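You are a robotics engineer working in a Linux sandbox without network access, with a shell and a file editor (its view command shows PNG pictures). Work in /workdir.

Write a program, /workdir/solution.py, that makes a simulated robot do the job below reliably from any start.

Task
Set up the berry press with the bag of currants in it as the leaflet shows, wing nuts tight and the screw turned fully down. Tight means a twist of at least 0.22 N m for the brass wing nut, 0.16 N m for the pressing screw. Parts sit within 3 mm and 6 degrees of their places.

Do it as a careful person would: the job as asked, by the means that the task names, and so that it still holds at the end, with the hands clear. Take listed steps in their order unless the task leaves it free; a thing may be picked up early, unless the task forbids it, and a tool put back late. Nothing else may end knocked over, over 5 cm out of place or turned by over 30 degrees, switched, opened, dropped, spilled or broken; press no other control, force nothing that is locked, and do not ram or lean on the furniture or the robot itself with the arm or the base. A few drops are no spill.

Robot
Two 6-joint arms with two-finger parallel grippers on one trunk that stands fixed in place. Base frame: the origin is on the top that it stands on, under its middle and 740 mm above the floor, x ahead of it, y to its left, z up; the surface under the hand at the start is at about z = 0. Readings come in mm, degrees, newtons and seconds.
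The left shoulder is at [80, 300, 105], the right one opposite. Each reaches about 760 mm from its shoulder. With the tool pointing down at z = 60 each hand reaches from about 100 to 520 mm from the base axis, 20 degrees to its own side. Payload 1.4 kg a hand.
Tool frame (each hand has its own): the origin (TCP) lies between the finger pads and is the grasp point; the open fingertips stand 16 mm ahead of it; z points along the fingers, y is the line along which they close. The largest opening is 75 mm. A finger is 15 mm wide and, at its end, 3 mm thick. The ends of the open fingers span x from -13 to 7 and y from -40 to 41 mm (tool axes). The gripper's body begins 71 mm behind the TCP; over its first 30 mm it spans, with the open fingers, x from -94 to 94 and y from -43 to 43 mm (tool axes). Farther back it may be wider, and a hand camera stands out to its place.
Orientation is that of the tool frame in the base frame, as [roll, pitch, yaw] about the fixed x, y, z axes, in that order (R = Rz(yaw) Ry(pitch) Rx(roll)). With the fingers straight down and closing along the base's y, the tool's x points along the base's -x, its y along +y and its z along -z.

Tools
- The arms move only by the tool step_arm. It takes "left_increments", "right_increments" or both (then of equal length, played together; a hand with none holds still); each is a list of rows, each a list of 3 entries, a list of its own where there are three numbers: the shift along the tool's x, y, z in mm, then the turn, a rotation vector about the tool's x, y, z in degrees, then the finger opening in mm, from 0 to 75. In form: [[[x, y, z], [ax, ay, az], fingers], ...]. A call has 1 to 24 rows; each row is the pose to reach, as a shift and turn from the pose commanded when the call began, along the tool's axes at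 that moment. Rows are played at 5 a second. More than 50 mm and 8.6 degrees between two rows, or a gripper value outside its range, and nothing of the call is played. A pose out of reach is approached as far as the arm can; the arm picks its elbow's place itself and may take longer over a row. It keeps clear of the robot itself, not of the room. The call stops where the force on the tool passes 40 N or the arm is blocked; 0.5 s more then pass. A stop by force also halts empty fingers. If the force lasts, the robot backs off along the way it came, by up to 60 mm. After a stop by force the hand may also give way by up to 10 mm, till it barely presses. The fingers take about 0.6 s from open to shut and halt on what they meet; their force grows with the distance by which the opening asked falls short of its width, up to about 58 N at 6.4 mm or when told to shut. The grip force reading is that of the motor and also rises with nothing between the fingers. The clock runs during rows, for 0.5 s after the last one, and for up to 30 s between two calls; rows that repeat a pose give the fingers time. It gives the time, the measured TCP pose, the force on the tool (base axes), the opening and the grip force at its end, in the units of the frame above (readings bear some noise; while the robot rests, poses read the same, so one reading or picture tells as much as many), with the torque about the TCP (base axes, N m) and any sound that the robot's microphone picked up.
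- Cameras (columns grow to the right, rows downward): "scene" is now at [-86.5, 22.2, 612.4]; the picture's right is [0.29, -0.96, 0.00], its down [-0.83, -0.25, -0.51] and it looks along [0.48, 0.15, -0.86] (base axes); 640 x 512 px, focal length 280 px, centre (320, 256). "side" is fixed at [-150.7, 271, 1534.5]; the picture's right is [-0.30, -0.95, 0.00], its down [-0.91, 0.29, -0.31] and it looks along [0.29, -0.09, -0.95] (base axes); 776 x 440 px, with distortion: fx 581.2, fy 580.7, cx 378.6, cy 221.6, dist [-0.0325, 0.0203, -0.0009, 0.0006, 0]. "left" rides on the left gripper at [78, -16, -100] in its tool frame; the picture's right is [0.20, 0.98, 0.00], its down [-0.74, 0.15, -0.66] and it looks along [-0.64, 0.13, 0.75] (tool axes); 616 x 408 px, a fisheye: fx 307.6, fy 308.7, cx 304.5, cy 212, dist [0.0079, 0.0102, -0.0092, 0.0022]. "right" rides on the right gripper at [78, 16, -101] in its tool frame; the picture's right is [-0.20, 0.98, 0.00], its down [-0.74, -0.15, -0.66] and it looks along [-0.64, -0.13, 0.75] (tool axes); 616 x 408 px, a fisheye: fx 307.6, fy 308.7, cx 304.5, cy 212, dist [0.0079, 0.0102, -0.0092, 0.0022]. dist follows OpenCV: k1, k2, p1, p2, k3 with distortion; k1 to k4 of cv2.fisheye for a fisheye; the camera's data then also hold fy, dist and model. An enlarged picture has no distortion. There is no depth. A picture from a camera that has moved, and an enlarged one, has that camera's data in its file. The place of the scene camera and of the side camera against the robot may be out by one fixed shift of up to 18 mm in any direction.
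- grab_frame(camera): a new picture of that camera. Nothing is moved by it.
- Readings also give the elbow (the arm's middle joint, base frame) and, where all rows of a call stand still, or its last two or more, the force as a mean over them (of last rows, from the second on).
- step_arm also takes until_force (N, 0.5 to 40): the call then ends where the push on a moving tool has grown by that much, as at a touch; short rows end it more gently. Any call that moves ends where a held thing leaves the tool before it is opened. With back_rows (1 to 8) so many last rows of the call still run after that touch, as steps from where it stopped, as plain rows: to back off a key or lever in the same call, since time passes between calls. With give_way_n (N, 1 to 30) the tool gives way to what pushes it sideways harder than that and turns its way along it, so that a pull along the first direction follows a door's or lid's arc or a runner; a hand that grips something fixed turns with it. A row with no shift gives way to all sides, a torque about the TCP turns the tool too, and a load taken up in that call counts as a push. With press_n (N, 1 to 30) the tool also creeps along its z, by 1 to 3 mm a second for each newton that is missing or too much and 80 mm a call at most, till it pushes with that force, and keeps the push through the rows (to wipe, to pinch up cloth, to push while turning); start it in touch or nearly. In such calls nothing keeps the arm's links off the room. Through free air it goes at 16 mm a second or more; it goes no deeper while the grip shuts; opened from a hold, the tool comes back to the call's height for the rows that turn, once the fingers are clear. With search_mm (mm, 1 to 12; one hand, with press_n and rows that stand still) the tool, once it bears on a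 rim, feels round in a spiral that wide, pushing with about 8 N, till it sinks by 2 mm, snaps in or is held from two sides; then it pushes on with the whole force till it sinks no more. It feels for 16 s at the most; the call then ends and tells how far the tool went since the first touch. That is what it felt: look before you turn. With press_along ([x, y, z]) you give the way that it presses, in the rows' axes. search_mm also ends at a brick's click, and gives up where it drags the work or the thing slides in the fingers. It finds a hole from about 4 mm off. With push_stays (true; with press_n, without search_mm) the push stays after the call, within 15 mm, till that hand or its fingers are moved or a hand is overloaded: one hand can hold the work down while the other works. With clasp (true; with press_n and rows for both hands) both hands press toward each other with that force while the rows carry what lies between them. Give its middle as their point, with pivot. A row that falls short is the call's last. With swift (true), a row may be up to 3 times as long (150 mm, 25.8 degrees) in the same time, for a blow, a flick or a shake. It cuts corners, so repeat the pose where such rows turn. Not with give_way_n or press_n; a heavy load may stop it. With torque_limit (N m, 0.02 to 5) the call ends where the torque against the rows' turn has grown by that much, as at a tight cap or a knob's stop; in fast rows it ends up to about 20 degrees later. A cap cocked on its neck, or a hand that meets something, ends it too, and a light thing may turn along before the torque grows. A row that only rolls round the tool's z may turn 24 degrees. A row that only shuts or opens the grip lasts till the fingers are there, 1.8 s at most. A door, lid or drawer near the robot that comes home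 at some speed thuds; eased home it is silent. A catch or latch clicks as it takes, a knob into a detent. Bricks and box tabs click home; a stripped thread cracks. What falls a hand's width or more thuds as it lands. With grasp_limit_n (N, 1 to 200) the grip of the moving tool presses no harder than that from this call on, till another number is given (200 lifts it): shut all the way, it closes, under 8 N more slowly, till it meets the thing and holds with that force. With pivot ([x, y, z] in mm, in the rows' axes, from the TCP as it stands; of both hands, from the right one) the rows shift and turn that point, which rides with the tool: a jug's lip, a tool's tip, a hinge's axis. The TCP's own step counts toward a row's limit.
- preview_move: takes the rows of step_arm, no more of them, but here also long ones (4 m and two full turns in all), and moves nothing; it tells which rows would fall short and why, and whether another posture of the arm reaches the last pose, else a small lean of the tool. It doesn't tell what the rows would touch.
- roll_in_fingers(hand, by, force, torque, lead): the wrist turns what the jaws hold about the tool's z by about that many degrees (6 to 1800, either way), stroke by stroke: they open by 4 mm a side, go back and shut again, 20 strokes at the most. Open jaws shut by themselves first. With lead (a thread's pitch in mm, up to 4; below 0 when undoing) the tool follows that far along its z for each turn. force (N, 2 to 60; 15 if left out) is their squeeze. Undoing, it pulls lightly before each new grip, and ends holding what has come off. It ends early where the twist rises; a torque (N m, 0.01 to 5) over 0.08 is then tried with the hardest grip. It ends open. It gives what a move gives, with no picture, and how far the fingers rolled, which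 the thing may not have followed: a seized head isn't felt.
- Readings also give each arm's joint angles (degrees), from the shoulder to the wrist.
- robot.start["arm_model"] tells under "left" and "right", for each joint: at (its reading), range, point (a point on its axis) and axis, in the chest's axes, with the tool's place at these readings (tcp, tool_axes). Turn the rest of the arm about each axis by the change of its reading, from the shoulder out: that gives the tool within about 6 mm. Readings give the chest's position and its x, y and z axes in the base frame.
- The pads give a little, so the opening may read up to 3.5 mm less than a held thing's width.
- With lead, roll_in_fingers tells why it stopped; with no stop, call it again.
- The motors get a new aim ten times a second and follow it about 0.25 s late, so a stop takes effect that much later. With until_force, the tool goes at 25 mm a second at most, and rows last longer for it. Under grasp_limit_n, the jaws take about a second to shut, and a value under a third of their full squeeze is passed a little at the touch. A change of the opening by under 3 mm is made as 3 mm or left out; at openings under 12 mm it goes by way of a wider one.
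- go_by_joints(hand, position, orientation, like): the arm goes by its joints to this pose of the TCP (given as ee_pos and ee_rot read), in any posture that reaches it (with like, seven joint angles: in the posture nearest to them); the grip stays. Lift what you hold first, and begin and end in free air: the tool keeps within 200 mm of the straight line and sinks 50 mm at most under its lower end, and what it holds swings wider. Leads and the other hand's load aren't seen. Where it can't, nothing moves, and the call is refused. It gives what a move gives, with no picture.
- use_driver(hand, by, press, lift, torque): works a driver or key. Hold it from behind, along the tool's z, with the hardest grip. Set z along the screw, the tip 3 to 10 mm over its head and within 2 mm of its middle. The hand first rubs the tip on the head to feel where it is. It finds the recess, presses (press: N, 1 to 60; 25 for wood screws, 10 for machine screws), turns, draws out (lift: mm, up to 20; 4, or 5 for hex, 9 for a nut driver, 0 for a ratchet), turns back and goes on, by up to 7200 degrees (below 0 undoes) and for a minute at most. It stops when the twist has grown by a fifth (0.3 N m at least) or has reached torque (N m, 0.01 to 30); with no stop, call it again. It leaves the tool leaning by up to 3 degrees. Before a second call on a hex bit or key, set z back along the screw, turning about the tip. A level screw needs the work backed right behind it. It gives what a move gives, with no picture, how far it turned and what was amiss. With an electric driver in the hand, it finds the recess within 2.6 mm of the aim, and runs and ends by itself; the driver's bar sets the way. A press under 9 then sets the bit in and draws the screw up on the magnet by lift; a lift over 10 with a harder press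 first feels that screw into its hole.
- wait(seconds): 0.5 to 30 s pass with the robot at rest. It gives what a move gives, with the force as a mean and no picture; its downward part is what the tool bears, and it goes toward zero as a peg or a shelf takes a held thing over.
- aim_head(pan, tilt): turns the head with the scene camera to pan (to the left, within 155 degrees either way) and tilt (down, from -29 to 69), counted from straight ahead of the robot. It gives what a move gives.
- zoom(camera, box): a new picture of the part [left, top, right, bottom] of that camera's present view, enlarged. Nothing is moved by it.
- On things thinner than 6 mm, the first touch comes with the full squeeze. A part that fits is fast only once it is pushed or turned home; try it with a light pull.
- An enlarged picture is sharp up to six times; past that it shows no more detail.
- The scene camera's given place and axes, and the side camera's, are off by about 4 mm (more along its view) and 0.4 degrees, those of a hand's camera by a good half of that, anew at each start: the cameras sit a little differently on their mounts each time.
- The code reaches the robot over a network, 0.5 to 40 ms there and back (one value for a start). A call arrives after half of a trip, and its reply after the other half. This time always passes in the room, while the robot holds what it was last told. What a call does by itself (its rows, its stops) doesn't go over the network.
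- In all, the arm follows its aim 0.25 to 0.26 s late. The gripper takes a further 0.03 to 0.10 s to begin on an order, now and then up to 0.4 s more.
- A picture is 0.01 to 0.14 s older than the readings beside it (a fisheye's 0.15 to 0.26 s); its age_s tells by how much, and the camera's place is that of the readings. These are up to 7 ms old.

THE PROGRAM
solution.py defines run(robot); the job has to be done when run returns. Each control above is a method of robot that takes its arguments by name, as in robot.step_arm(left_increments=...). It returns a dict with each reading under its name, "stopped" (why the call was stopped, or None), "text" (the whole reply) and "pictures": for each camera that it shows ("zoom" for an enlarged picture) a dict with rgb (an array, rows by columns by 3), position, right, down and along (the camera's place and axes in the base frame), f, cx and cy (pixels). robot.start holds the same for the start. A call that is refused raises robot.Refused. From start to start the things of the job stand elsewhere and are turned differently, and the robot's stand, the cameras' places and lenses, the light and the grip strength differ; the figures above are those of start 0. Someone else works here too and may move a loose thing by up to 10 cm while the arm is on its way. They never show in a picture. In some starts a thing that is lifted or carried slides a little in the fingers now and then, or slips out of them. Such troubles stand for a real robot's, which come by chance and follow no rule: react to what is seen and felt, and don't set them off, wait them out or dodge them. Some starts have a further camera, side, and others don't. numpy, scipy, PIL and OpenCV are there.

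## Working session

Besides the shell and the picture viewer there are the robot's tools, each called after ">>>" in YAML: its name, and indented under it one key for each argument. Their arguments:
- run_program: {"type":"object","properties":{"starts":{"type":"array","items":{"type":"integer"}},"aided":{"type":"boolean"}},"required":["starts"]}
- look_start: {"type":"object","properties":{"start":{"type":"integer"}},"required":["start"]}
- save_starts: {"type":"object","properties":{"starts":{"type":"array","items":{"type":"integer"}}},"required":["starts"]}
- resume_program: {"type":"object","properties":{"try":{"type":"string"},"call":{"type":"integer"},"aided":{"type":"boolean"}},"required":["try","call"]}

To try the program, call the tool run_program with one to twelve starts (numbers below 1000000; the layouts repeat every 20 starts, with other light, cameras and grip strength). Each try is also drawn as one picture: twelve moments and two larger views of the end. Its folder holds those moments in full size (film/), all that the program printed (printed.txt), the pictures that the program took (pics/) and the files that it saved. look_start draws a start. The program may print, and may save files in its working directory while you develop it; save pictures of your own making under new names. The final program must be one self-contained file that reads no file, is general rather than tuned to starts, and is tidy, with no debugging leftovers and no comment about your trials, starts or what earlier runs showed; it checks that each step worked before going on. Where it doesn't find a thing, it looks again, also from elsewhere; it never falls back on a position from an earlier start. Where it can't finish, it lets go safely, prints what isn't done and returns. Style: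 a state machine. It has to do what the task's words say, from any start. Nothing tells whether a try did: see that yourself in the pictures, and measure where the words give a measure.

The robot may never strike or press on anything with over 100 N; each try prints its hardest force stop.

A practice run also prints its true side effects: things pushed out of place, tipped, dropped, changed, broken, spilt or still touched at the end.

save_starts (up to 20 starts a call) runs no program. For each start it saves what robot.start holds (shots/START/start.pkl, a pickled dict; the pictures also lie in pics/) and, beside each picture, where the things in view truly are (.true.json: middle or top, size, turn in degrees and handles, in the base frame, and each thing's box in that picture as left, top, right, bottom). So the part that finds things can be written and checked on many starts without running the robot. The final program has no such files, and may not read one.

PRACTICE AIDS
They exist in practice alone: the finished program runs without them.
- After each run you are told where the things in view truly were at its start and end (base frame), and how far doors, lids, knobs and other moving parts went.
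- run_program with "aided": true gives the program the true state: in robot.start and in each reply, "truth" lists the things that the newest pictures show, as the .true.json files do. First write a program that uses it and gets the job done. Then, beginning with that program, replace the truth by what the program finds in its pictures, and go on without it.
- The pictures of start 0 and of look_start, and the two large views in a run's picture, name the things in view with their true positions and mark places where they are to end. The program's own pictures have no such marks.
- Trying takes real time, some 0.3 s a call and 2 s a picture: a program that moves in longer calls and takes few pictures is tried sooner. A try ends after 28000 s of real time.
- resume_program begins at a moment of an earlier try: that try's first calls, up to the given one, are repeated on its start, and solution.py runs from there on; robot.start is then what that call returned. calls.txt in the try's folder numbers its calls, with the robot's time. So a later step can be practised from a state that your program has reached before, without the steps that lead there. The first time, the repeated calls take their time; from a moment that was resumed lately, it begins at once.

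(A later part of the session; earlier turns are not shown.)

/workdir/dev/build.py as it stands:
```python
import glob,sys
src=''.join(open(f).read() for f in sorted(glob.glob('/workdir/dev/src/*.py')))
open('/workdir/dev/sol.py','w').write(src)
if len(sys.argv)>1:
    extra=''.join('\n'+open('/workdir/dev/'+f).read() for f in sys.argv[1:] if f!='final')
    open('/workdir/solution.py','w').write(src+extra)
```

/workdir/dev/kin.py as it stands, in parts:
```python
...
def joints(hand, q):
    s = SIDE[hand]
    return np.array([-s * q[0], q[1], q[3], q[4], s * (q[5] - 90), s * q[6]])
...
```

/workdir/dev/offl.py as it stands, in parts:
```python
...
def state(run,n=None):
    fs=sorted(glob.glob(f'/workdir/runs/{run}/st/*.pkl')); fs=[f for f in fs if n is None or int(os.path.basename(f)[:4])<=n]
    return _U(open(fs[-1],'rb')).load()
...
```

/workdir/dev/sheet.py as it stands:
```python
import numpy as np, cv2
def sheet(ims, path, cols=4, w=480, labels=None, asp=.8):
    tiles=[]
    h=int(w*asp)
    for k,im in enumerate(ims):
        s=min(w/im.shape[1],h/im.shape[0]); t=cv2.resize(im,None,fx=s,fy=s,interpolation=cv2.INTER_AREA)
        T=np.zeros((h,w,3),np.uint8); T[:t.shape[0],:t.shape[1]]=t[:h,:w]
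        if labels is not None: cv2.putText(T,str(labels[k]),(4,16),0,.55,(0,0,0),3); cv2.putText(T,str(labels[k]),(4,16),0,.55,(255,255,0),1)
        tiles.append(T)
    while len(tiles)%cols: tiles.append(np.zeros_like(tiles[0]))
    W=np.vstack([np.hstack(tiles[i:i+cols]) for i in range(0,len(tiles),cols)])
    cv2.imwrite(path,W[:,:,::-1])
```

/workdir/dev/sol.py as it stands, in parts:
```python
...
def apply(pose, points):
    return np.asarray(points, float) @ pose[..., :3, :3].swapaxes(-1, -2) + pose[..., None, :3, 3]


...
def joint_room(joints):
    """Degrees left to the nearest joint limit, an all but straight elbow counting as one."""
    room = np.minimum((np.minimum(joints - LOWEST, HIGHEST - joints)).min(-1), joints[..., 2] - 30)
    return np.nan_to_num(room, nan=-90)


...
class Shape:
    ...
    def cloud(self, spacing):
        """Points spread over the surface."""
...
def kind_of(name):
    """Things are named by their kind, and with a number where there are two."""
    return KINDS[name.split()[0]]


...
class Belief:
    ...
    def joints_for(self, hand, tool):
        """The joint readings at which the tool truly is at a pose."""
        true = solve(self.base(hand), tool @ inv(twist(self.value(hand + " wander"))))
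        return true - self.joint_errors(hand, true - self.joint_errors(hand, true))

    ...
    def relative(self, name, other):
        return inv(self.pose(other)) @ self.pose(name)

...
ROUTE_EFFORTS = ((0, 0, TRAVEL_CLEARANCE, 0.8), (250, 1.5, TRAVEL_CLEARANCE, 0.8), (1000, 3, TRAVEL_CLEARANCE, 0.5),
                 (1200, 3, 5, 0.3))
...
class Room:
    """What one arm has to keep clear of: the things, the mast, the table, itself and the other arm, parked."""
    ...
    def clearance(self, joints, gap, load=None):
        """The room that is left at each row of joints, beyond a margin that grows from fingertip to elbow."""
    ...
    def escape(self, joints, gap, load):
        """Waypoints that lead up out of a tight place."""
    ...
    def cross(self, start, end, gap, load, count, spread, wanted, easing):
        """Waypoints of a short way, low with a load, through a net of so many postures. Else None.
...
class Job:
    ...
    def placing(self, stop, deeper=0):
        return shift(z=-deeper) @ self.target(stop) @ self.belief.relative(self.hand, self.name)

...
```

```bash
cd /workdir/dev; W=150 ./lg 074_start182 750 775 | grep -v "see . press\|see . half\|see . pin\|see . yoke" | cut -c1-150 | head -48; W=150 ./lg 074_start182 832 846 | grep -v "see . press\|see . half\|see . pin\|see . yoke" | cut -c1-150 | tail -14
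```

```text
[750 1056] resumed /workdir/runs/073_start182/st/0750_1056.50_plan.pkl 0.44494897427830293
[750 1056] == plan | screw screw wall 0
[751 1062] >r 24r -98.7 -705.5 -518.4 | 31.6 -71.3 59.1 g75 @ 270.0 -738.2 189.6 F 0.8 -1.8 -0.2 M 0.03 -0.03 -0.04 gap 74.5 0.1 
[752 1065] >r 12r 10.2 -445.4 -172.9 | 39.3 -12.7 22.6 g75 @ -210.5 -695.3 173.3 F 0.3 0.4 -0.4 M 0.05 -0.03 -0.02 gap 74.5 0.1 
[752 1065] == approach | screw screw left lean 40 w23.8 cost 1.9 final True wall 6
[753 1070] >l 22r 462.6 -204.9 -488.0 | 98.9 -0.2 116.2 g40 @ 337.1 266.2 254.3 F 0.5 -0.9 -0.6 M 0.00 -0.05 0.02 gap 40.2 0.0 
[754 1070] see l screw NO q0.36 v0.87 inn 1.7 2.5 -2.2 -0.7 0.0 -0.9 | press -0.3 -1.2 130.9 -1.9 0.2 -27.9
[754 1070] == grasp | screw screw wall 10
[755 1072] >l 4r 5.6 -4.6 17.4 | 0.6 -0.1 0.4 g40 @ 337.9 258.2 237.4 F 1.5 1.5 2.1 M 0.01 0.04 0.02 gap 40.2 0.1 
[756 1072] see l screw OK q0.43 v0.86 inn 1.7 2.1 -2.0 -1.6 -0.5 -0.7 | press 0.4 -1.6 129.6 -3.2 0.2 -28.3
[757 1073] >l 5r 5.6 3.4 19.5 | 1.2 -0.7 -0.5 g40 @ 345.4 256.4 219.4 F 0.9 -0.9 1.6 M 0.00 0.10 0.03 gap 40.2 0.1 
[758 1073] see l screw OK q0.41 v0.85 inn 1.0 0.6 -0.5 -0.2 0.0 -0.4 | press 0.7 -1.6 129.4 -3.3 0.2 -28.5
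[759 1074] >l 2r -0.7 2.4 0.8 | 0.1 -0.2 -0.1 g40 @ 347.2 257.9 218.7 F -1.6 -0.7 -2.2 M 0.03 0.02 0.05 gap 40.2 0.1 
[760 1074] see l screw OK q0.38 v0.83 inn 1.0 0.8 -0.3 -0.6 -0.1 0.3 | press 0.9 -1.7 129.3 -3.4 0.2 -28.4
[761 1075] >l 2r -0.5 1.1 0.2 | 0.1 -0.2 -0.1 g40 @ 349.3 259.3 218.8 F 2.5 -0.6 2.2 M 0.03 0.08 0.03 gap 40.2 0.0 
[762 1075] see l screw OK q0.36 v0.84 inn 0.9 -0.0 -0.8 -0.1 0.1 -0.3 | press 1.0 -1.8 129.2 -3.4 0.2 -28.5
[763 1077] >l 3r 0.0 0.0 0.0 g0 grasp_limit_n=60 @ 349.9 259.5 219.2 F -1.4 0.0 -0.2 M 0.02 -0.04 0.03 gap 23.1 59.9 
[764 1078] >l 4r -16.5 -0.8 -18.8 g0 until_force=16 @ 349.4 259.5 241.7 F -2.5 -0.8 -6.5 M 0.01 -0.05 0.03 gap 22.8 59.6 
[765 1078] see l screw OK q0.56 v0.75 inn 0.9 -2.4 -1.8 -2.8 0.1 2.4 | press -0.4 -2.8 149.8 -5.9 1.7 -26.2
[765 1078] == carry | screw screw wall 24
[766 1081] >l 10r -19.7 -10.6 -22.9 | -11.7 -0.5 -4.7 g0 @ 340.8 251.2 273.2 F 0.0 -0.6 0.9 M 0.05 -0.02 0.00 gap 22.8 60.1 
[767 1081] see l screw OK q0.53 v0.82 inn 5.9 3.8 -2.3 5.2 -4.3 0.1 | press 5.8 3.1 178.1 4.2 -4.5 -15.6
[767 1081] == fit | screw screw wall 28
[768 1083] >l 5r 6.9 1.7 9.1 | 3.6 3.9 -3.1 g0 @ 341.5 254.3 260.7 F 2.1 -0.7 0.4 M 0.02 0.04 0.04 gap 22.8 59.9 
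[769 1083] see l screw OK q0.58 v0.81 inn -3.9 -0.3 1.8 0.3 2.2 -0.8 | press -6.0 1.4 166.0 0.5 2.4 -15.6
[770 1085] >l 5r -1.4 -0.0 1.2 | -0.1 -2.5 -0.3 g0 @ 342.7 253.9 259.7 F 2.1 -0.2 -0.2 M 0.06 0.05 0.02 gap 22.8 60.0 
[771 1085] see l screw OK q0.63 v0.85 inn 0.3 0.1 -1.9 -0.2 1.4 0.1 | press -2.8 0.1 163.9 0.1 1.7 -15.3
[772 1086] >l 5r -1.3 -0.0 -1.7 | -0.1 -1.6 0.1 g0 @ 342.9 253.0 262.2 F 2.7 0.5 0.4 M 0.04 0.04 0.00 gap 22.8 59.7 
[773 1086] see l screw OK q0.62 v0.83 inn 0.4 0.0 -0.4 -0.1 -0.1 0.0 | press -0.2 -0.6 166.2 0.1 0.3 -15.3
[774 1088] >l 4r 8.4 0.2 9.1 | 0.1 -0.2 0.1 g0 until_force=14 @ 344.3 253.2 251.2 F 1.8 -0.1 2.9 M 0.05 0.17 0.04 gap 22.8 60.3 
[775 1088] see l screw OK q0.61 v0.79 inn -1.0 -0.7 -0.3 -1.0 0.9 -0.4 | press 1.6 -1.7 155.1 -0.6 0.1 -15.5
[775 1088] == release | screw screw wall 40
[836 1146] >l 2r -0.2 3.5 0.2 g0 @ 316.8 250.4 208.4 F -1.3 -6.1 -1.5 M 0.00 -0.02 0.10 gap 0.0 41.4 
[837 1147] >l 2r -0.1 3.5 0.2 g0 @ 316.8 250.9 208.4 F -0.6 -7.6 -2.5 M -0.01 -0.06 0.12 gap 0.0 41.0 
[838 1149] >l 6r -8.9 -37.8 4.2 | 0.2 -0.3 -0.2 g0 @ 319.7 226.9 208.1 F -1.3 2.7 -1.9 M 0.00 0.04 -0.02 gap 0.0 41.7 
[838 1149] == leave | screw screw wall 135
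[839 1150] >l 6r -17.5 0.7 -26.8 g0 @ 322.4 226.7 240.4 F -2.4 0.0 -3.6 M -0.03 -0.02 -0.01 gap 0.0 41.3 
[840 1150] see l screw OK q0.65 v0.64 inn -0.1 0.5 -0.9 -0.0 -0.3 -0.4 | press 2.4 -0.2 125.3 -1.4 -0.4 164.9
[841 1154] >l 13r 53.1 -20.3 -1.1 | -30.4 15.1 86.0 g0 @ 273.9 214.6 211.3 F 0.6 2.1 0.4 M -0.04 0.03 0.01 gap 0.0 40.8 
[842 1155] >l 1r 0.0 0.0 0.0 g75 @ 273.9 215.2 211.8 F -0.1 2.8 -2.2 M -0.03 0.00 0.00 gap 74.9 0.1 
[843 1155] see l screw OK q0.74 v0.80 inn -1.9 0.3 -1.7 0.9 -0.5 0.9 | press 2.2 -0.3 125.0 -1.1 -0.3 165.5
[843 1155] == plan | END screw wall 141
[843 1155] == finish | END screw wall 141
[844 1161] >l 24r 504.5 -321.2 -3.3 | -16.2 78.6 -152.0 g75 @ -43.2 721.7 185.9 F 1.0 -5.4 -3.2 M -0.08 0.00 0.02 gap 74.9 0.0 
[845 1162] >l 5r 13.6 172.5 28.6 | -8.5 -2.8 -23.5 g75 @ -212.7 691.9 178.4 F -1.4 1.5 1.3 M -0.13 -0.04 -0.01 gap 74.9 0.1 
[845 1162] FINAL {'grid': '0.8 -0.8 28.7 1.3 0.2 -0.4', 'front pin': '-70.5 0.5 52.3 0.3 -0.3 -14.9', 'right half': '0.9 -0.5 35.8 -0.0 -0.4 -90.3', '
```

```bash
cd /workdir/dev; cp -r src src_bak19; ./cf; python3 build.py final; cp ../solution.py final_v19.py; python3 unused.py; awk 'length>120' ../solution.py; python3 build.py x_dev.py
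```

```text
(no output)
```

>>> run_program:
  starts: [173,174,175,176,177,178]

```text
start 173: the program ran to its end; ended at 1106 s after 750 calls; force stops 0; side effects: none; picture: runs/075_start173/film.png
truly, at the start (base frame, mm): wooden drain grid middle [295.0, 347.0, 8.0], turned 167.0 degrees; stave basket half middle [314.0, 146.0, 45.0], turned -1.0 degrees; stave basket half middle [153.0, 85.0, 45.0], turned -5.0 degrees; brass-headed pin middle [158.0, -398.0, 47.0], turned -56.0 degrees; brass-headed pin middle [190.0, -445.0, 47.0], turned -56.0 degrees; tied bag of currants middle [439.0, 149.0, 37.0], turned -64.0 degrees; green pressing disc middle [485.0, -26.0, 14.0], turned -152.0 degrees; green yoke middle [534.0, -357.0, 9.0], turned -76.0 degrees; brass wing nut middle [253.0, -187.0, 11.0], turned -157.0 degrees; brass wing nut middle [448.0, -268.0, 11.0], turned 117.0 degrees; pressing screw middle [401.0, -528.0, 10.0], turned -158.0 degrees; pin holder middle [205.0, -400.0, 20.0], turned -56.0 degrees; must basin middle [690.0, 430.0, 43.0], turned -90.0 degrees; berry press leaflet middle [701.0, -14.0, 133.0], turned -93.0 degrees
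truly, at the end (base frame, mm): wooden drain grid middle [350.0, -50.0, 38.0], turned 90.0 degrees; stave basket half middle [350.0, -76.0, 81.0], turned 90.0 degrees; stave basket half middle [350.0, -23.0, 81.0], turned -90.0 degrees; brass-headed pin middle [423.0, -49.0, 94.0], turned 61.0 degrees; brass-headed pin middle [278.0, -50.0, 94.0], turned 59.0 degrees; tied bag of currants middle [349.0, -50.0, 83.0], turned -100.0 degrees; green pressing disc middle [350.0, -49.0, 112.0], turned -171.0 degrees; green yoke middle [350.0, -49.0, 153.0], turned 90.0 degrees; brass wing nut middle [350.0, -150.0, 169.0], turned -131.0 degrees; brass wing nut middle [350.0, 50.0, 169.0], turned -142.0 degrees; pressing screw middle [350.0, -49.0, 170.0], turned 72.0 degrees
The press is set up.
done 11 {} {} sim 1106 wall 1445 calls 750 rss 483

start 174: the program ran to its end; ended at 1295 s after 879 calls; force stops 0; side effects: none; picture: runs/075_start174/film.png
truly, at the start (base frame, mm): wooden drain grid middle [481.0, 469.0, 8.0], turned -56.0 degrees; stave basket half middle [235.0, 239.0, 45.0], turned 117.0 degrees; stave basket half middle [238.0, 413.0, 45.0], turned -130.0 degrees; brass-headed pin middle [274.0, -309.0, 47.0], turned -89.0 degrees; brass-headed pin middle [274.0, -365.0, 47.0], turned -89.0 degrees; tied bag of currants middle [480.0, 263.0, 37.0], turned 31.0 degrees; green pressing disc middle [184.0, 77.0, 14.0], turned -171.0 degrees; green yoke middle [453.0, -334.0, 9.0], turned -108.0 degrees; brass wing nut middle [141.0, -144.0, 11.0], turned -168.0 degrees; brass wing nut middle [523.0, -53.0, 11.0], turned -64.0 degrees; pressing screw middle [150.0, -70.0, 10.0], turned 176.0 degrees; pin holder middle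 [312.0, -336.0, 20.0], turned -89.0 degrees; must basin middle [690.0, 530.0, 43.0], turned -90.0 degrees; berry press leaflet middle [692.0, -16.0, 133.0], turned -90.0 degrees
truly, at the end (base frame, mm): wooden drain grid middle [350.0, 50.0, 38.0], turned -89.0 degrees; stave basket half middle [351.0, 24.0, 81.0], turned 90.0 degrees; stave basket half middle [351.0, 76.0, 81.0], turned -90.0 degrees; brass-headed pin middle [423.0, 50.0, 94.0], turned -29.0 degrees; brass-headed pin middle [279.0, 50.0, 94.0], turned -29.0 degrees; tied bag of currants middle [349.0, 50.0, 83.0], turned -14.0 degrees; green pressing disc middle [350.0, 50.0, 112.0], turned -150.0 degrees; green yoke middle [349.0, 50.0, 153.0], turned -90.0 degrees; brass wing nut middle [350.0, 150.0, 169.0], turned -51.0 degrees; brass wing nut middle [350.0, -50.0, 169.0], turned -56.0 degrees; pressing screw middle [349.0, 50.0, 170.0], turned 115.0 degrees
back pin: the pin has slipped out of the fingers
screw: the left arm was stopped: stopped in row 5 (left hand): the held thing left the tool; the commanded pose is now the measured one
The press is set up.
done 11 {'back pin': 1, 'screw': 1} {'left half': 2, 'right half': 1, 'front pin': 1, 'yoke': 1} sim 1295 wall 1690 calls 879 rss 465

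start 175: the program ran to its end; ended at 1063 s after 740 calls; force stops 0; side effects: none; picture: runs/075_start175/film.png
truly, at the start (base frame, mm): wooden drain grid middle [453.0, 297.0, 8.0], turned -113.0 degrees; stave basket half middle [134.0, -136.0, 45.0], turned 101.0 degrees; stave basket half middle [262.0, 251.0, 45.0], turned -27.0 degrees; brass-headed pin middle [153.0, -523.0, 47.0], turned -63.0 degrees; brass-headed pin middle [179.0, -573.0, 47.0], turned -63.0 degrees; tied bag of currants middle [448.0, 89.0, 37.0], turned -101.0 degrees; green pressing disc middle [276.0, -376.0, 14.0], turned 101.0 degrees; green yoke middle [460.0, -286.0, 9.0], turned 81.0 degrees; brass wing nut middle [545.0, -388.0, 11.0], turned -114.0 degrees; brass wing nut middle [502.0, -68.0, 11.0], turned 50.0 degrees; pressing screw middle [490.0, -479.0, 10.0], turned 9.0 degrees; must basin middle [690.0, 330.0, 43.0], turned -90.0 degrees; berry press leaflet middle [699.0, -176.0, 133.0], turned -88.0 degrees; pin holder middle [200.0, -531.0, 20.0], turned -63.0 degrees
truly, at the end (base frame, mm): wooden drain grid middle [351.0, -150.0, 38.0], turned 90.0 degrees; stave basket half middle [350.0, -176.0, 81.0], turned 90.0 degrees; stave basket half middle [351.0, -124.0, 81.0], turned -90.0 degrees; brass-headed pin middle [423.0, -149.0, 94.0], turned 17.0 degrees; brass-headed pin middle [278.0, -150.0, 94.0], turned 31.0 degrees; tied bag of currants middle [350.0, -149.0, 83.0], turned -101.0 degrees; green pressing disc middle [350.0, -150.0, 112.0], turned 177.0 degrees; green yoke middle [350.0, -150.0, 153.0], turned 90.0 degrees; brass wing nut middle [350.0, -50.0, 169.0], turned -141.0 degrees; brass wing nut middle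 [350.0, -250.0, 169.0], turned -44.0 degrees; pressing screw middle [350.0, -150.0, 170.0], turned 176.0 degrees; pin holder middle [200.0, -531.0, 20.0], turned -63.0 degrees
The press is set up.
done 11 {} {'front pin': 1} sim 1063 wall 1414 calls 740 rss 499

start 176: the program ran to its end; ended at 1193 s after 851 calls; force stops 0; side effects: none; picture: runs/075_start176/film.png
truly, at the start (base frame, mm): wooden drain grid middle [496.0, 114.0, 8.0], turned -16.0 degrees; stave basket half middle [170.0, 106.0, 45.0], turned -127.0 degrees; stave basket half middle [319.0, 269.0, 45.0], turned -61.0 degrees; brass-headed pin middle [270.0, -369.0, 47.0], turned -108.0 degrees; brass-headed pin middle [252.0, -422.0, 47.0], turned -108.0 degrees; tied bag of currants middle [514.0, -37.0, 37.0], turned 104.0 degrees; green pressing disc middle [185.0, -113.0, 14.0], turned 16.0 degrees; green yoke middle [495.0, -471.0, 9.0], turned -24.0 degrees; brass wing nut middle [520.0, -267.0, 11.0], turned 73.0 degrees; brass wing nut middle [165.0, -361.0, 11.0], turned -90.0 degrees; pressing screw middle [270.0, -255.0, 10.0], turned 174.0 degrees; pin holder middle [297.0, -408.0, 20.0], turned -108.0 degrees; must basin middle [690.0, 430.0, 43.0], turned -90.0 degrees; berry press leaflet middle [704.0, -39.0, 133.0], turned -92.0 degrees
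truly, at the end (base frame, mm): wooden drain grid middle [350.0, -49.0, 38.0], turned -87.0 degrees; stave basket half middle [351.0, -75.0, 81.0], turned 91.0 degrees; stave basket half middle [350.0, -23.0, 81.0], turned -89.0 degrees; brass-headed pin middle [423.0, -48.0, 94.0], turned -60.0 degrees; brass-headed pin middle [279.0, -50.0, 94.0], turned -44.0 degrees; tied bag of currants middle [349.0, -50.0, 83.0], turned 109.0 degrees; green pressing disc middle [351.0, -50.0, 112.0], turned 31.0 degrees; green yoke middle [351.0, -50.0, 153.0], turned 90.0 degrees; brass wing nut middle [350.0, 50.0, 169.0], turned 38.0 degrees; brass wing nut middle [350.0, -150.0, 169.0], turned 19.0 degrees; pressing screw middle [351.0, -50.0, 170.0], turned 78.0 degrees
The press is set up.
done 11 {} {'left half': 2, 'right half': 2} sim 1193 wall 1619 calls 851 rss 503

start 177: the program ran to its end; ended at 1156 s after 813 calls; force stops 0; side effects: none; picture: runs/075_start177/film.png
truly, at the start (base frame, mm): wooden drain grid middle [453.0, 608.0, 8.0], turned -165.0 degrees; stave basket half middle [257.0, 413.0, 45.0], turned -101.0 degrees; stave basket half middle [177.0, 573.0, 45.0], turned 31.0 degrees; brass-headed pin middle [281.0, -122.0, 47.0], turned -88.0 degrees; brass-headed pin middle [283.0, -178.0, 47.0], turned -88.0 degrees; tied bag of currants middle [513.0, 381.0, 37.0], turned -86.0 degrees; green pressing disc middle [144.0, 83.0, 14.0], turned 2.0 degrees; green yoke middle [478.0, 45.0, 9.0], turned -121.0 degrees; brass wing nut middle [324.0, -18.0, 11.0], turned 102.0 degrees; brass wing nut middle [335.0, -314.0, 11.0], turned -104.0 degrees; pressing screw middle [418.0, -190.0, 10.0], turned 106.0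 degrees; pin holder middle [320.0, -149.0, 20.0], turned -88.0 degrees
truly, at the end (base frame, mm): wooden drain grid middle [350.0, 200.0, 38.0], turned 90.0 degrees; stave basket half middle [351.0, 175.0, 81.0], turned 90.0 degrees; stave basket half middle [351.0, 227.0, 81.0], turned -90.0 degrees; brass-headed pin middle [279.0, 201.0, 94.0], turned -45.0 degrees; brass-headed pin middle [423.0, 202.0, 94.0], turned -29.0 degrees; tied bag of currants middle [351.0, 199.0, 83.0], turned -116.0 degrees; green pressing disc middle [351.0, 200.0, 112.0], turned 46.0 degrees; green yoke middle [350.0, 200.0, 153.0], turned -89.0 degrees; brass wing nut middle [350.0, 300.0, 169.0], turned 174.0 degrees; brass wing nut middle [350.0, 100.0, 169.0], turned 33.0 degrees; pressing screw middle [350.0, 200.0, 170.0], turned 129.0 degrees
The press is set up.
done 11 {} {'right half': 1, 'left half': 1, 'yoke': 1} sim 1156 wall 1551 calls 813 rss 482

start 178: the program ran to its end; ended at 1242 s after 944 calls; force stops 0; side effects: none; picture: runs/075_start178/film.png
truly, at the start (base frame, mm): wooden drain grid middle [437.0, 581.0, 8.0], turned -64.0 degrees; stave basket half middle [261.0, 304.0, 45.0], turned 157.0 degrees; stave basket half middle [244.0, 563.0, 45.0], turned -158.0 degrees; brass-headed pin middle [270.0, -199.0, 47.0], turned -74.0 degrees; brass-headed pin middle [286.0, -253.0, 47.0], turned -74.0 degrees; tied bag of currants middle [453.0, 422.0, 37.0], turned -72.0 degrees; green pressing disc middle [134.0, 120.0, 14.0], turned 145.0 degrees; green yoke middle [526.0, -183.0, 9.0], turned 17.0 degrees; brass wing nut middle [89.0, -49.0, 11.0], turned -72.0 degrees; brass wing nut middle [474.0, 275.0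, 11.0], turned -149.0 degrees; pressing screw middle [498.0, -47.0, 10.0], turned 104.0 degrees; pin holder middle [315.0, -216.0, 20.0], turned -74.0 degrees; berry press leaflet middle [706.0, 221.0, 133.0], turned -87.0 degrees
truly, at the end (base frame, mm): wooden drain grid middle [350.0, 150.0, 38.0], turned -89.0 degrees; stave basket half middle [350.0, 124.0, 81.0], turned 89.0 degrees; stave basket half middle [351.0, 176.0, 81.0], turned -91.0 degrees; brass-headed pin middle [279.0, 151.0, 94.0], turned -32.0 degrees; brass-headed pin middle [422.0, 148.0, 94.0], turned -29.0 degrees; tied bag of currants middle [351.0, 150.0, 83.0], turned -115.0 degrees; green pressing disc middle [349.0, 150.0, 112.0], turned 157.0 degrees; green yoke middle [349.0, 150.0, 153.0], turned 90.0 degrees; brass wing nut middle [350.0, 50.0, 169.0], turned -145.0 degrees; brass wing nut middle [350.0, 250.0, 169.0], turned -113.0 degrees; pressing screw middle [349.0, 150.0, 170.0], turned 126.0 degrees
front pin: the pin does not go into its place
yoke: there is no clear way for the right arm
yoke: there is no clear way for the right arm
yoke: there is no clear way for the right arm
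The press is set up.
done 11 {'front pin': 1, 'yoke': 3} {'left half': 2, 'right half': 2, 'yoke': 1} sim 1242 wall 1748 calls 944 rss 499
```

```bash
cd /workdir/dev; grep -n "== \|!! " ../runs/075_start178/log.txt | grep "yoke" | cut -c1-110 | head -50
```

```text
794:[414 459] == plan | yoke disc  wall 727
797:[416 466] == approach | yoke yoke right lean 40 w33.8 cost 3.8 final True wall 731
801:[419 472] == grasp | yoke yoke  wall 736
811:[428 480] == carry | yoke yoke  wall 745
813:[428 480] == recover | yoke yoke  wall 745
816:[430 481] == carry | yoke yoke  wall 747
818:[430 481] == recover | yoke yoke  wall 748
821:[432 482] == carry | yoke yoke  wall 750
823:[432 482] == recover | yoke yoke  wall 750
826:[434 484] == set_aside | yoke yoke  wall 753
827:[434 484] == carry | yoke yoke  wall 753
830:[436 486] == set_down | yoke yoke  wall 757
833:[438 488] == release | yoke yoke  wall 760
838:[442 492] == plan | yoke yoke  wall 764
839:[442 492] == approach | yoke yoke right lean 48 w33.8 cost 4.4 final True wall 764
842:[444 494] == grasp | yoke yoke  wall 766
852:[453 500] == carry | yoke yoke  wall 775
857:[456 507] == fit | yoke yoke  wall 783
879:[470 518] == release | yoke yoke  wall 801
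882:[472 521] == check | yoke yoke  wall 803
891:[473 521] == plan | left nut yoke  wall 805
892:[473 521] == approach | yoke yoke right lean 40 w33.8 cost 3.3 final True wall 805
896:[475 523] == grasp | yoke yoke  wall 807
915:[487 531] == fit | yoke yoke  wall 818
919:[489 532] == release | yoke yoke  wall 820
922:[491 535] == check | yoke yoke  wall 822
931:[492 535] == plan | left nut yoke  wall 823
```

```bash
cd /workdir/dev; export OMP_NUM_THREADS=1; sed -n 808,826p ../runs/075_start178/log.txt | cut -c1-170; cat > t89.py <<'E'
from offl import *
j=state('075_start178',428); b=j.belief; h=j.hand
q=b.joints_for(h,np.array([j.placing(s) for s in j.way])); print(q,joint_room(q), b.joints[h])
load=apply(b.relative('yoke',h),kind_of('yoke').shape.cloud(7)); R=Room(b,h); gap=j.rig.gap[h]
print(R.clearance(np.array([b.joints[h],q[0]]),gap,load))
o=R.escape(b.joints[h],gap,load); k=R.escape(q[0],gap,load); print(np.array(o),R.clearance(np.array(o),gap,load)); print(np.array(k),R.clearance(np.array(k),gap,load))
for e in ROUTE_EFFORTS: print(R.cross(o[-1],k[-1],gap,load,*e))
E
python3 t89.py
```

```text
[426 478]   > step_arm r 3r 0.0 0.0 0.0 | 0.0 0.0 0.0 g0 grasp_limit_n=60 @ 518.2 -180.0 26.2 F -4.1 -1.7 0.4 M 0.16 -0.17 0.07 gap 32.2 53.3  
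[427 480]   > step_arm r 4r -16.8 -1.5 -18.5 | 0.0 0.0 0.0 g0  @ 508.7 -182.1 40.3 F 0.6 0.0 -6.9 M -0.02 0.03 0.01 gap 31.4 53.4  
[428 480]     see r yoke OK q0.61 v0.68 inn 1.0 0.2 -0.1 1.2 -0.7 -4.6 | on right -0.2 -0.2 -0.2 0.0 -1.5 -4.7 | at 513.3 -187.2 13.7
[428 480] == carry | yoke yoke  wall 745
[428 480] !! Trouble there is no clear way for the right arm
[428 480] == recover | yoke yoke  wall 745
[429 480]     see r yoke OK q0.62 v0.69 inn 0.4 -0.0 -0.0 -0.0 0.0 -0.2 | on right -0.0 -0.3 -0.2 0.1 -1.5 -4.9 | at 513.3 -187.4 13.7
[430 481]   > step_arm r 4r -10.1 -0.9 -11.1 | 0.0 0.0 0.0 g0  @ 510.1 -181.8 55.7 F 0.0 -0.1 -6.8 M 0.00 0.04 0.01 gap 31.4 53.1  
[430 481] == carry | yoke yoke  wall 747
[430 481] !! Trouble there is no clear way for the right arm
[430 481] == recover | yoke yoke  wall 748
[431 481]     see r yoke OK q0.72 v0.66 inn 0.5 -0.6 -0.2 -0.0 0.0 -0.0 | on right -0.4 -0.6 -0.4 0.1 -1.5 -4.9 | at 514.1 -187.4 28.9
[432 482]   > step_arm r 4r -10.1 -0.9 -11.1 | 0.0 0.0 0.0 g0  @ 508.8 -181.3 69.9 F 0.6 0.8 -7.0 M 0.02 0.02 0.05 gap 31.4 53.0  
[432 482] == carry | yoke yoke  wall 750
[432 482] !! Trouble there is no clear way for the right arm
[432 482] == recover | yoke yoke  wall 750
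[433 482]     see r yoke OK q0.70 v0.67 inn 0.2 0.3 0.1 -0.0 0.0 -0.1 | on right -0.1 -0.6 -0.3 0.1 -1.5 -5.0 | at 513.2 -186.9 43.0
[434 484]   > step_arm r 4r -10.1 -0.9 -11.1 | 0.0 0.0 0.0 g0  @ 510.8 -182.0 85.0 F 6.1 2.1 -5.6 M 0.01 -0.06 -0.01 gap 31.4 53.4  
[434 484] == set_aside | yoke yoke  wall 753
[[56.65 42.34 29.6  68.24  4.48 10.55]
 [56.68 38.91 38.77 62.48  4.46 10.53]
 [56.71 36.94 44.83 58.38  4.45 10.51]
 [56.76 34.27 55.05 50.82  4.41 10.46]] [-0.4   8.77 14.83 25.05] [ 20.59  24.07 100.35  21.4  -22.12 -21.93]
[10.13 12.94]
[[ 20.59  24.07 100.35  21.4  -22.12 -21.93]
 [ 20.34  21.5  100.49  21.64 -21.41 -19.48]] [10.13 25.  ]
[[56.65 42.34 29.6  68.24  4.48 10.55]
 [56.24 33.59 42.   59.02  7.35 14.82]] [12.94 25.  ]
[array([56.24, 33.59, 42.  , 59.02,  7.35, 14.82])]
[array([56.24, 33.59, 42.  , 59.02,  7.35, 14.82])]
[array([56.24, 33.59, 42.  , 59.02,  7.35, 14.82])]
[array([56.24, 33.59, 42.  , 59.02,  7.35, 14.82])]
```

>>> run_program:
  starts: [179,180,181,183,184,185]

```text
start 179: the program ran to its end; ended at 1111 s after 801 calls; force stops 0; side effects: none; picture: runs/076_start179/film.png
truly, at the start (base frame, mm): wooden drain grid middle [351.0, 345.0, 8.0], turned 18.0 degrees; stave basket half middle [325.0, 136.0, 45.0], turned 58.0 degrees; stave basket half middle [148.0, 74.0, 45.0], turned 178.0 degrees; brass-headed pin middle [309.0, -334.0, 47.0], turned -103.0 degrees; brass-headed pin middle [296.0, -389.0, 47.0], turned -103.0 degrees; tied bag of currants middle [501.0, 163.0, 37.0], turned -133.0 degrees; green pressing disc middle [151.0, -83.0, 14.0], turned 81.0 degrees; green yoke middle [441.0, -364.0, 9.0], turned -87.0 degrees; brass wing nut middle [555.0, -18.0, 11.0], turned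 43.0 degrees; brass wing nut middle [223.0, -253.0, 11.0], turned -149.0 degrees; pressing screw middle [511.0, -159.0, 10.0], turned -36.0 degrees; pin holder middle [340.0, -370.0, 20.0], turned -103.0 degrees; must basin middle [690.0, 430.0, 43.0], turned -90.0 degrees; berry press leaflet middle [704.0, -66.0, 133.0], turned -90.0 degrees
truly, at the end (base frame, mm): wooden drain grid middle [350.0, -50.0, 38.0], turned -90.0 degrees; stave basket half middle [350.0, -78.0, 81.0], turned 90.0 degrees; stave basket half middle [350.0, -25.0, 81.0], turned -90.0 degrees; brass-headed pin middle [422.0, -51.0, 94.0], turned -90.0 degrees; brass-headed pin middle [278.0, -51.0, 94.0], turned -46.0 degrees; tied bag of currants middle [348.0, -49.0, 83.0], turned -157.0 degrees; green pressing disc middle [349.0, -50.0, 112.0], turned 55.0 degrees; green yoke middle [350.0, -50.0, 153.0], turned -90.0 degrees; brass wing nut middle [350.0, 50.0, 169.0], turned 49.0 degrees; brass wing nut middle [350.0, -150.0, 169.0], turned -69.0 degrees; pressing screw middle [350.0, -50.0, 170.0], turned 73.0 degrees
yoke: the yoke does not go into its place
The press is set up.
done 11 {'yoke': 1} {'right half': 1, 'yoke': 1} sim 1111 wall 1389 calls 801 rss 481

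start 180: the program ran to its end; ended at 1205 s after 854 calls; force stops 0; side effects: none; picture: runs/076_start180/film.png
truly, at the start (base frame, mm): wooden drain grid middle [413.0, 452.0, 8.0], turned -98.0 degrees; stave basket half middle [258.0, 351.0, 45.0], turned 93.0 degrees; stave basket half middle [253.0, 495.0, 45.0], turned 85.0 degrees; brass-headed pin middle [248.0, -223.0, 47.0], turned -80.0 degrees; brass-headed pin middle [258.0, -279.0, 47.0], turned -80.0 degrees; tied bag of currants middle [484.0, 250.0, 37.0], turned 4.0 degrees; green pressing disc middle [298.0, -83.0, 14.0], turned 94.0 degrees; green yoke middle [535.0, -211.0, 9.0], turned -88.0 degrees; brass wing nut middle [68.0, -123.0, 11.0], turned 105.0 degrees; brass wing nut middle [414.0, -279.0, 11.0], turned 6.0 degrees; pressing screw middle [510.0, -7.0, 10.0], turned -31.0 degrees; pin holder middle [291.0, -245.0, 20.0], turned -80.0 degrees; berry press leaflet middle [703.0, 104.0, 133.0], turned -90.0 degrees; must basin middle [690.0, 630.0, 43.0], turned -90.0 degrees
truly, at the end (base frame, mm): wooden drain grid middle [350.0, 151.0, 38.0], turned 90.0 degrees; stave basket half middle [350.0, 124.0, 81.0], turned 90.0 degrees; stave basket half middle [350.0, 176.0, 81.0], turned -91.0 degrees; brass-headed pin middle [277.0, 150.0, 94.0], turned -40.0 degrees; brass-headed pin middle [422.0, 149.0, 94.0], turned -29.0 degrees; tied bag of currants middle [349.0, 150.0, 83.0], turned 0.0 degrees; green pressing disc middle [350.0, 150.0, 112.0], turned 139.0 degrees; green yoke middle [350.0, 150.0, 153.0], turned -90.0 degrees; brass wing nut middle [350.0, 250.0, 169.0], turned -116.0 degrees; brass wing nut middle [350.0, 50.0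, 169.0], turned -3.0 degrees; pressing screw middle [350.0, 150.0, 170.0], turned 102.0 degrees
The press is set up.
done 11 {} {'left half': 1, 'back pin': 1, 'front pin': 1, 'yoke': 1} sim 1205 wall 1490 calls 854 rss 478

start 181: the program ran to its end; ended at 1104 s after 744 calls; force stops 0; side effects: none; picture: runs/076_start181/film.png
truly, at the start (base frame, mm): wooden drain grid middle [420.0, 304.0, 8.0], turned 31.0 degrees; stave basket half middle [144.0, 147.0, 45.0], turned 106.0 degrees; stave basket half middle [402.0, 134.0, 45.0], turned -75.0 degrees; brass-headed pin middle [223.0, -505.0, 47.0], turned -54.0 degrees; brass-headed pin middle [256.0, -550.0, 47.0], turned -54.0 degrees; tied bag of currants middle [443.0, -2.0, 37.0], turned 99.0 degrees; green pressing disc middle [216.0, -331.0, 14.0], turned -101.0 degrees; green yoke middle [412.0, -374.0, 9.0], turned -76.0 degrees; brass wing nut middle [184.0, -67.0, 11.0], turned -86.0 degrees; brass wing nut middle [144.0, -160.0, 11.0], turned -130.0 degrees; pressing screw middle [208.0, -235.0, 11.0], turned 177.0 degrees; berry press leaflet middle [627.0, -193.0, 133.0], turned -92.0 degrees; pin holder middle [270.0, -505.0, 20.0], turned -54.0 degrees; must basin middle [640.0, 380.0, 43.0], turned -90.0 degrees
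truly, at the end (base frame, mm): wooden drain grid middle [300.0, -100.0, 38.0], turned -90.0 degrees; stave basket half middle [301.0, -126.0, 81.0], turned 91.0 degrees; stave basket half middle [300.0, -74.0, 81.0], turned -89.0 degrees; brass-headed pin middle [373.0, -99.0, 94.0], turned 0.0 degrees; brass-headed pin middle [229.0, -101.0, 94.0], turned 46.0 degrees; tied bag of currants middle [300.0, -99.0, 83.0], turned 89.0 degrees; green pressing disc middle [300.0, -99.0, 112.0], turned -1.0 degrees; green yoke middle [300.0, -99.0, 153.0], turned 90.0 degrees; brass wing nut middle [300.0, -200.0, 169.0], turned -71.0 degrees; brass wing nut middle [300.0, 0.0, 169.0], turned -50.0 degrees; pressing screw middle [300.0, -99.0, 170.0], turned 90.0 degrees
The press is set up.
done 11 {} {} sim 1104 wall 1331 calls 744 rss 499

start 183: the program ran to its end; ended at 1218 s after 902 calls; force stops 0; side effects: none; picture: runs/076_start183/film.png
truly, at the start (base frame, mm): wooden drain grid middle [427.0, 254.0, 8.0], turned -73.0 degrees; stave basket half middle [264.0, 232.0, 45.0], turned 56.0 degrees; stave basket half middle [321.0, 458.0, 45.0], turned -28.0 degrees; brass-headed pin middle [192.0, -333.0, 47.0], turned -81.0 degrees; brass-headed pin middle [201.0, -388.0, 47.0], turned -81.0 degrees; tied bag of currants middle [499.0, 80.0, 37.0], turned 71.0 degrees; green pressing disc middle [219.0, -129.0, 14.0], turned -80.0 degrees; green yoke middle [434.0, -194.0, 9.0], turned -106.0 degrees; brass wing nut middle [530.0, -205.0, 11.0], turned -25.0 degrees; brass wing nut middle [207.0, 119.0, 11.0], turned -75.0 degrees; pressing screw middle [308.0, -379.0, 10.0], turned 11.0 degrees; pin holder middle [234.0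, -354.0, 20.0], turned -81.0 degrees; berry press leaflet middle [694.0, 48.0, 133.0], turned -86.0 degrees; must basin middle [690.0, 530.0, 43.0], turned -90.0 degrees
truly, at the end (base frame, mm): wooden drain grid middle [350.0, 50.0, 38.0], turned -90.0 degrees; stave basket half middle [350.0, 25.0, 81.0], turned 90.0 degrees; stave basket half middle [351.0, 77.0, 81.0], turned -90.0 degrees; brass-headed pin middle [423.0, 50.0, 94.0], turned -74.0 degrees; brass-headed pin middle [279.0, 52.0, 94.0], turned 38.0 degrees; tied bag of currants middle [349.0, 51.0, 83.0], turned 56.0 degrees; green pressing disc middle [350.0, 50.0, 112.0], turned -47.0 degrees; green yoke middle [350.0, 50.0, 153.0], turned -90.0 degrees; brass wing nut middle [350.0, -50.0, 169.0], turned 33.0 degrees; brass wing nut middle [350.0, 150.0, 169.0], turned -35.0 degrees; pressing screw middle [350.0, 50.0, 170.0], turned 116.0 degrees
The press is set up.
done 11 {} {'left half': 1, 'right half': 1, 'bag': 1, 'yoke': 1} sim 1218 wall 1515 calls 902 rss 485

start 184: the program ran to its end; ended at 1265 s after 955 calls; force stops 0; side effects: none; picture: runs/076_start184/film.png
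truly, at the start (base frame, mm): wooden drain grid middle [487.0, 546.0, 8.0], turned 178.0 degrees; stave basket half middle [221.0, 305.0, 45.0], turned 9.0 degrees; stave basket half middle [365.0, 442.0, 45.0], turned 2.0 degrees; brass-headed pin middle [371.0, -158.0, 47.0], turned -111.0 degrees; brass-headed pin middle [351.0, -210.0, 47.0], turned -111.0 degrees; tied bag of currants middle [511.0, 346.0, 37.0], turned 52.0 degrees; green pressing disc middle [130.0, 93.0, 14.0], turned -10.0 degrees; green yoke middle [537.0, -138.0, 9.0], turned 97.0 degrees; brass wing nut middle [474.0, 124.0, 11.0], turned 55.0 degrees; brass wing nut middle [504.0, 198.0, 11.0], turned -128.0 degrees; pressing screw middle [275.0, -49.0, 10.0], turned -175.0 degrees; pin holder middle [396.0, -197.0, 20.0], turned -111.0 degrees; berry press leaflet middle [699.0, 200.0, 133.0], turned -90.0 degrees
truly, at the end (base frame, mm): wooden drain grid middle [350.0, 200.0, 38.0], turned 90.0 degrees; stave basket half middle [350.0, 173.0, 81.0], turned 89.0 degrees; stave basket half middle [351.0, 226.0, 81.0], turned -91.0 degrees; brass-headed pin middle [279.0, 201.0, 94.0], turned -70.0 degrees; brass-headed pin middle [423.0, 199.0, 94.0], turned -48.0 degrees; tied bag of currants middle [350.0, 200.0, 83.0], turned 51.0 degrees; green pressing disc middle [349.0, 200.0, 112.0], turned 29.0 degrees; green yoke middle [350.0, 200.0, 153.0], turned 90.0 degrees; brass wing nut middle [350.0, 100.0, 169.0], turned 139.0 degrees; brass wing nut middle [350.0, 300.0, 169.0], turned 174.0 degrees; pressing screw middle [350.0, 200.0, 170.0], turned 132.0 degrees
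disc: the disc does not go into its place
disc: the disc does not go into its place
disc: the disc does not go into its place
The press is set up.
done 11 {'disc': 3} {'left half': 2, 'right half': 2} sim 1265 wall 1573 calls 955 rss 447

start 185: the program ran to its end; ended at 1202 s after 843 calls; force stops 0; side effects: none; picture: runs/076_start185/film.png
truly, at the start (base frame, mm): wooden drain grid middle [469.0, 412.0, 8.0], turned -70.0 degrees; stave basket half middle [261.0, 145.0, 45.0], turned -51.0 degrees; stave basket half middle [307.0, 370.0, 45.0], turned -1.0 degrees; brass-headed pin middle [213.0, -395.0, 47.0], turned -94.0 degrees; brass-headed pin middle [209.0, -451.0, 47.0], turned -94.0 degrees; tied bag of currants middle [512.0, 154.0, 37.0], turned -143.0 degrees; green pressing disc middle [134.0, -91.0, 14.0], turned -65.0 degrees; green yoke middle [494.0, -265.0, 9.0], turned 95.0 degrees; brass wing nut middle [486.0, -102.0, 11.0], turned -30.0 degrees; brass wing nut middle [303.0, -555.0, 11.0], turned -66.0 degrees; pressing screw middle [371.0, -282.0, 10.0], turned -28.0 degrees; pin holder middle [249.0, -426.0, 20.0], turned -94.0 degrees; must basin middle [690.0, 430.0, 43.0], turned -90.0 degrees; berry press leaflet middle [707.0, -33.0, 133.0], turned -89.0 degrees
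truly, at the end (base frame, mm): wooden drain grid middle [350.0, -50.0, 38.0], turned -90.0 degrees; stave basket half middle [350.0, -25.0, 81.0], turned -89.0 degrees; stave basket half middle [351.0, -77.0, 81.0], turned 90.0 degrees; brass-headed pin middle [423.0, -50.0, 94.0], turned -15.0 degrees; brass-headed pin middle [279.0, -51.0, 94.0], turned 16.0 degrees; tied bag of currants middle [349.0, -49.0, 83.0], turned -171.0 degrees; green pressing disc middle [350.0, -50.0, 112.0], turned -84.0 degrees; green yoke middle [350.0, -51.0, 153.0], turned 90.0 degrees; brass wing nut middle [350.0, -150.0, 169.0], turned 48.0 degrees; brass wing nut middle [350.0, 50.0, 169.0], turned 65.0 degrees; pressing screw middle [350.0, -51.0, 170.0], turned 72.0 degrees
right half: the half has slipped out of the fingers
The press is set up.
done 11 {'right half': 1} {'left half': 1, 'right half': 1, 'yoke': 1} sim 1202 wall 1456 calls 843 rss 487
```

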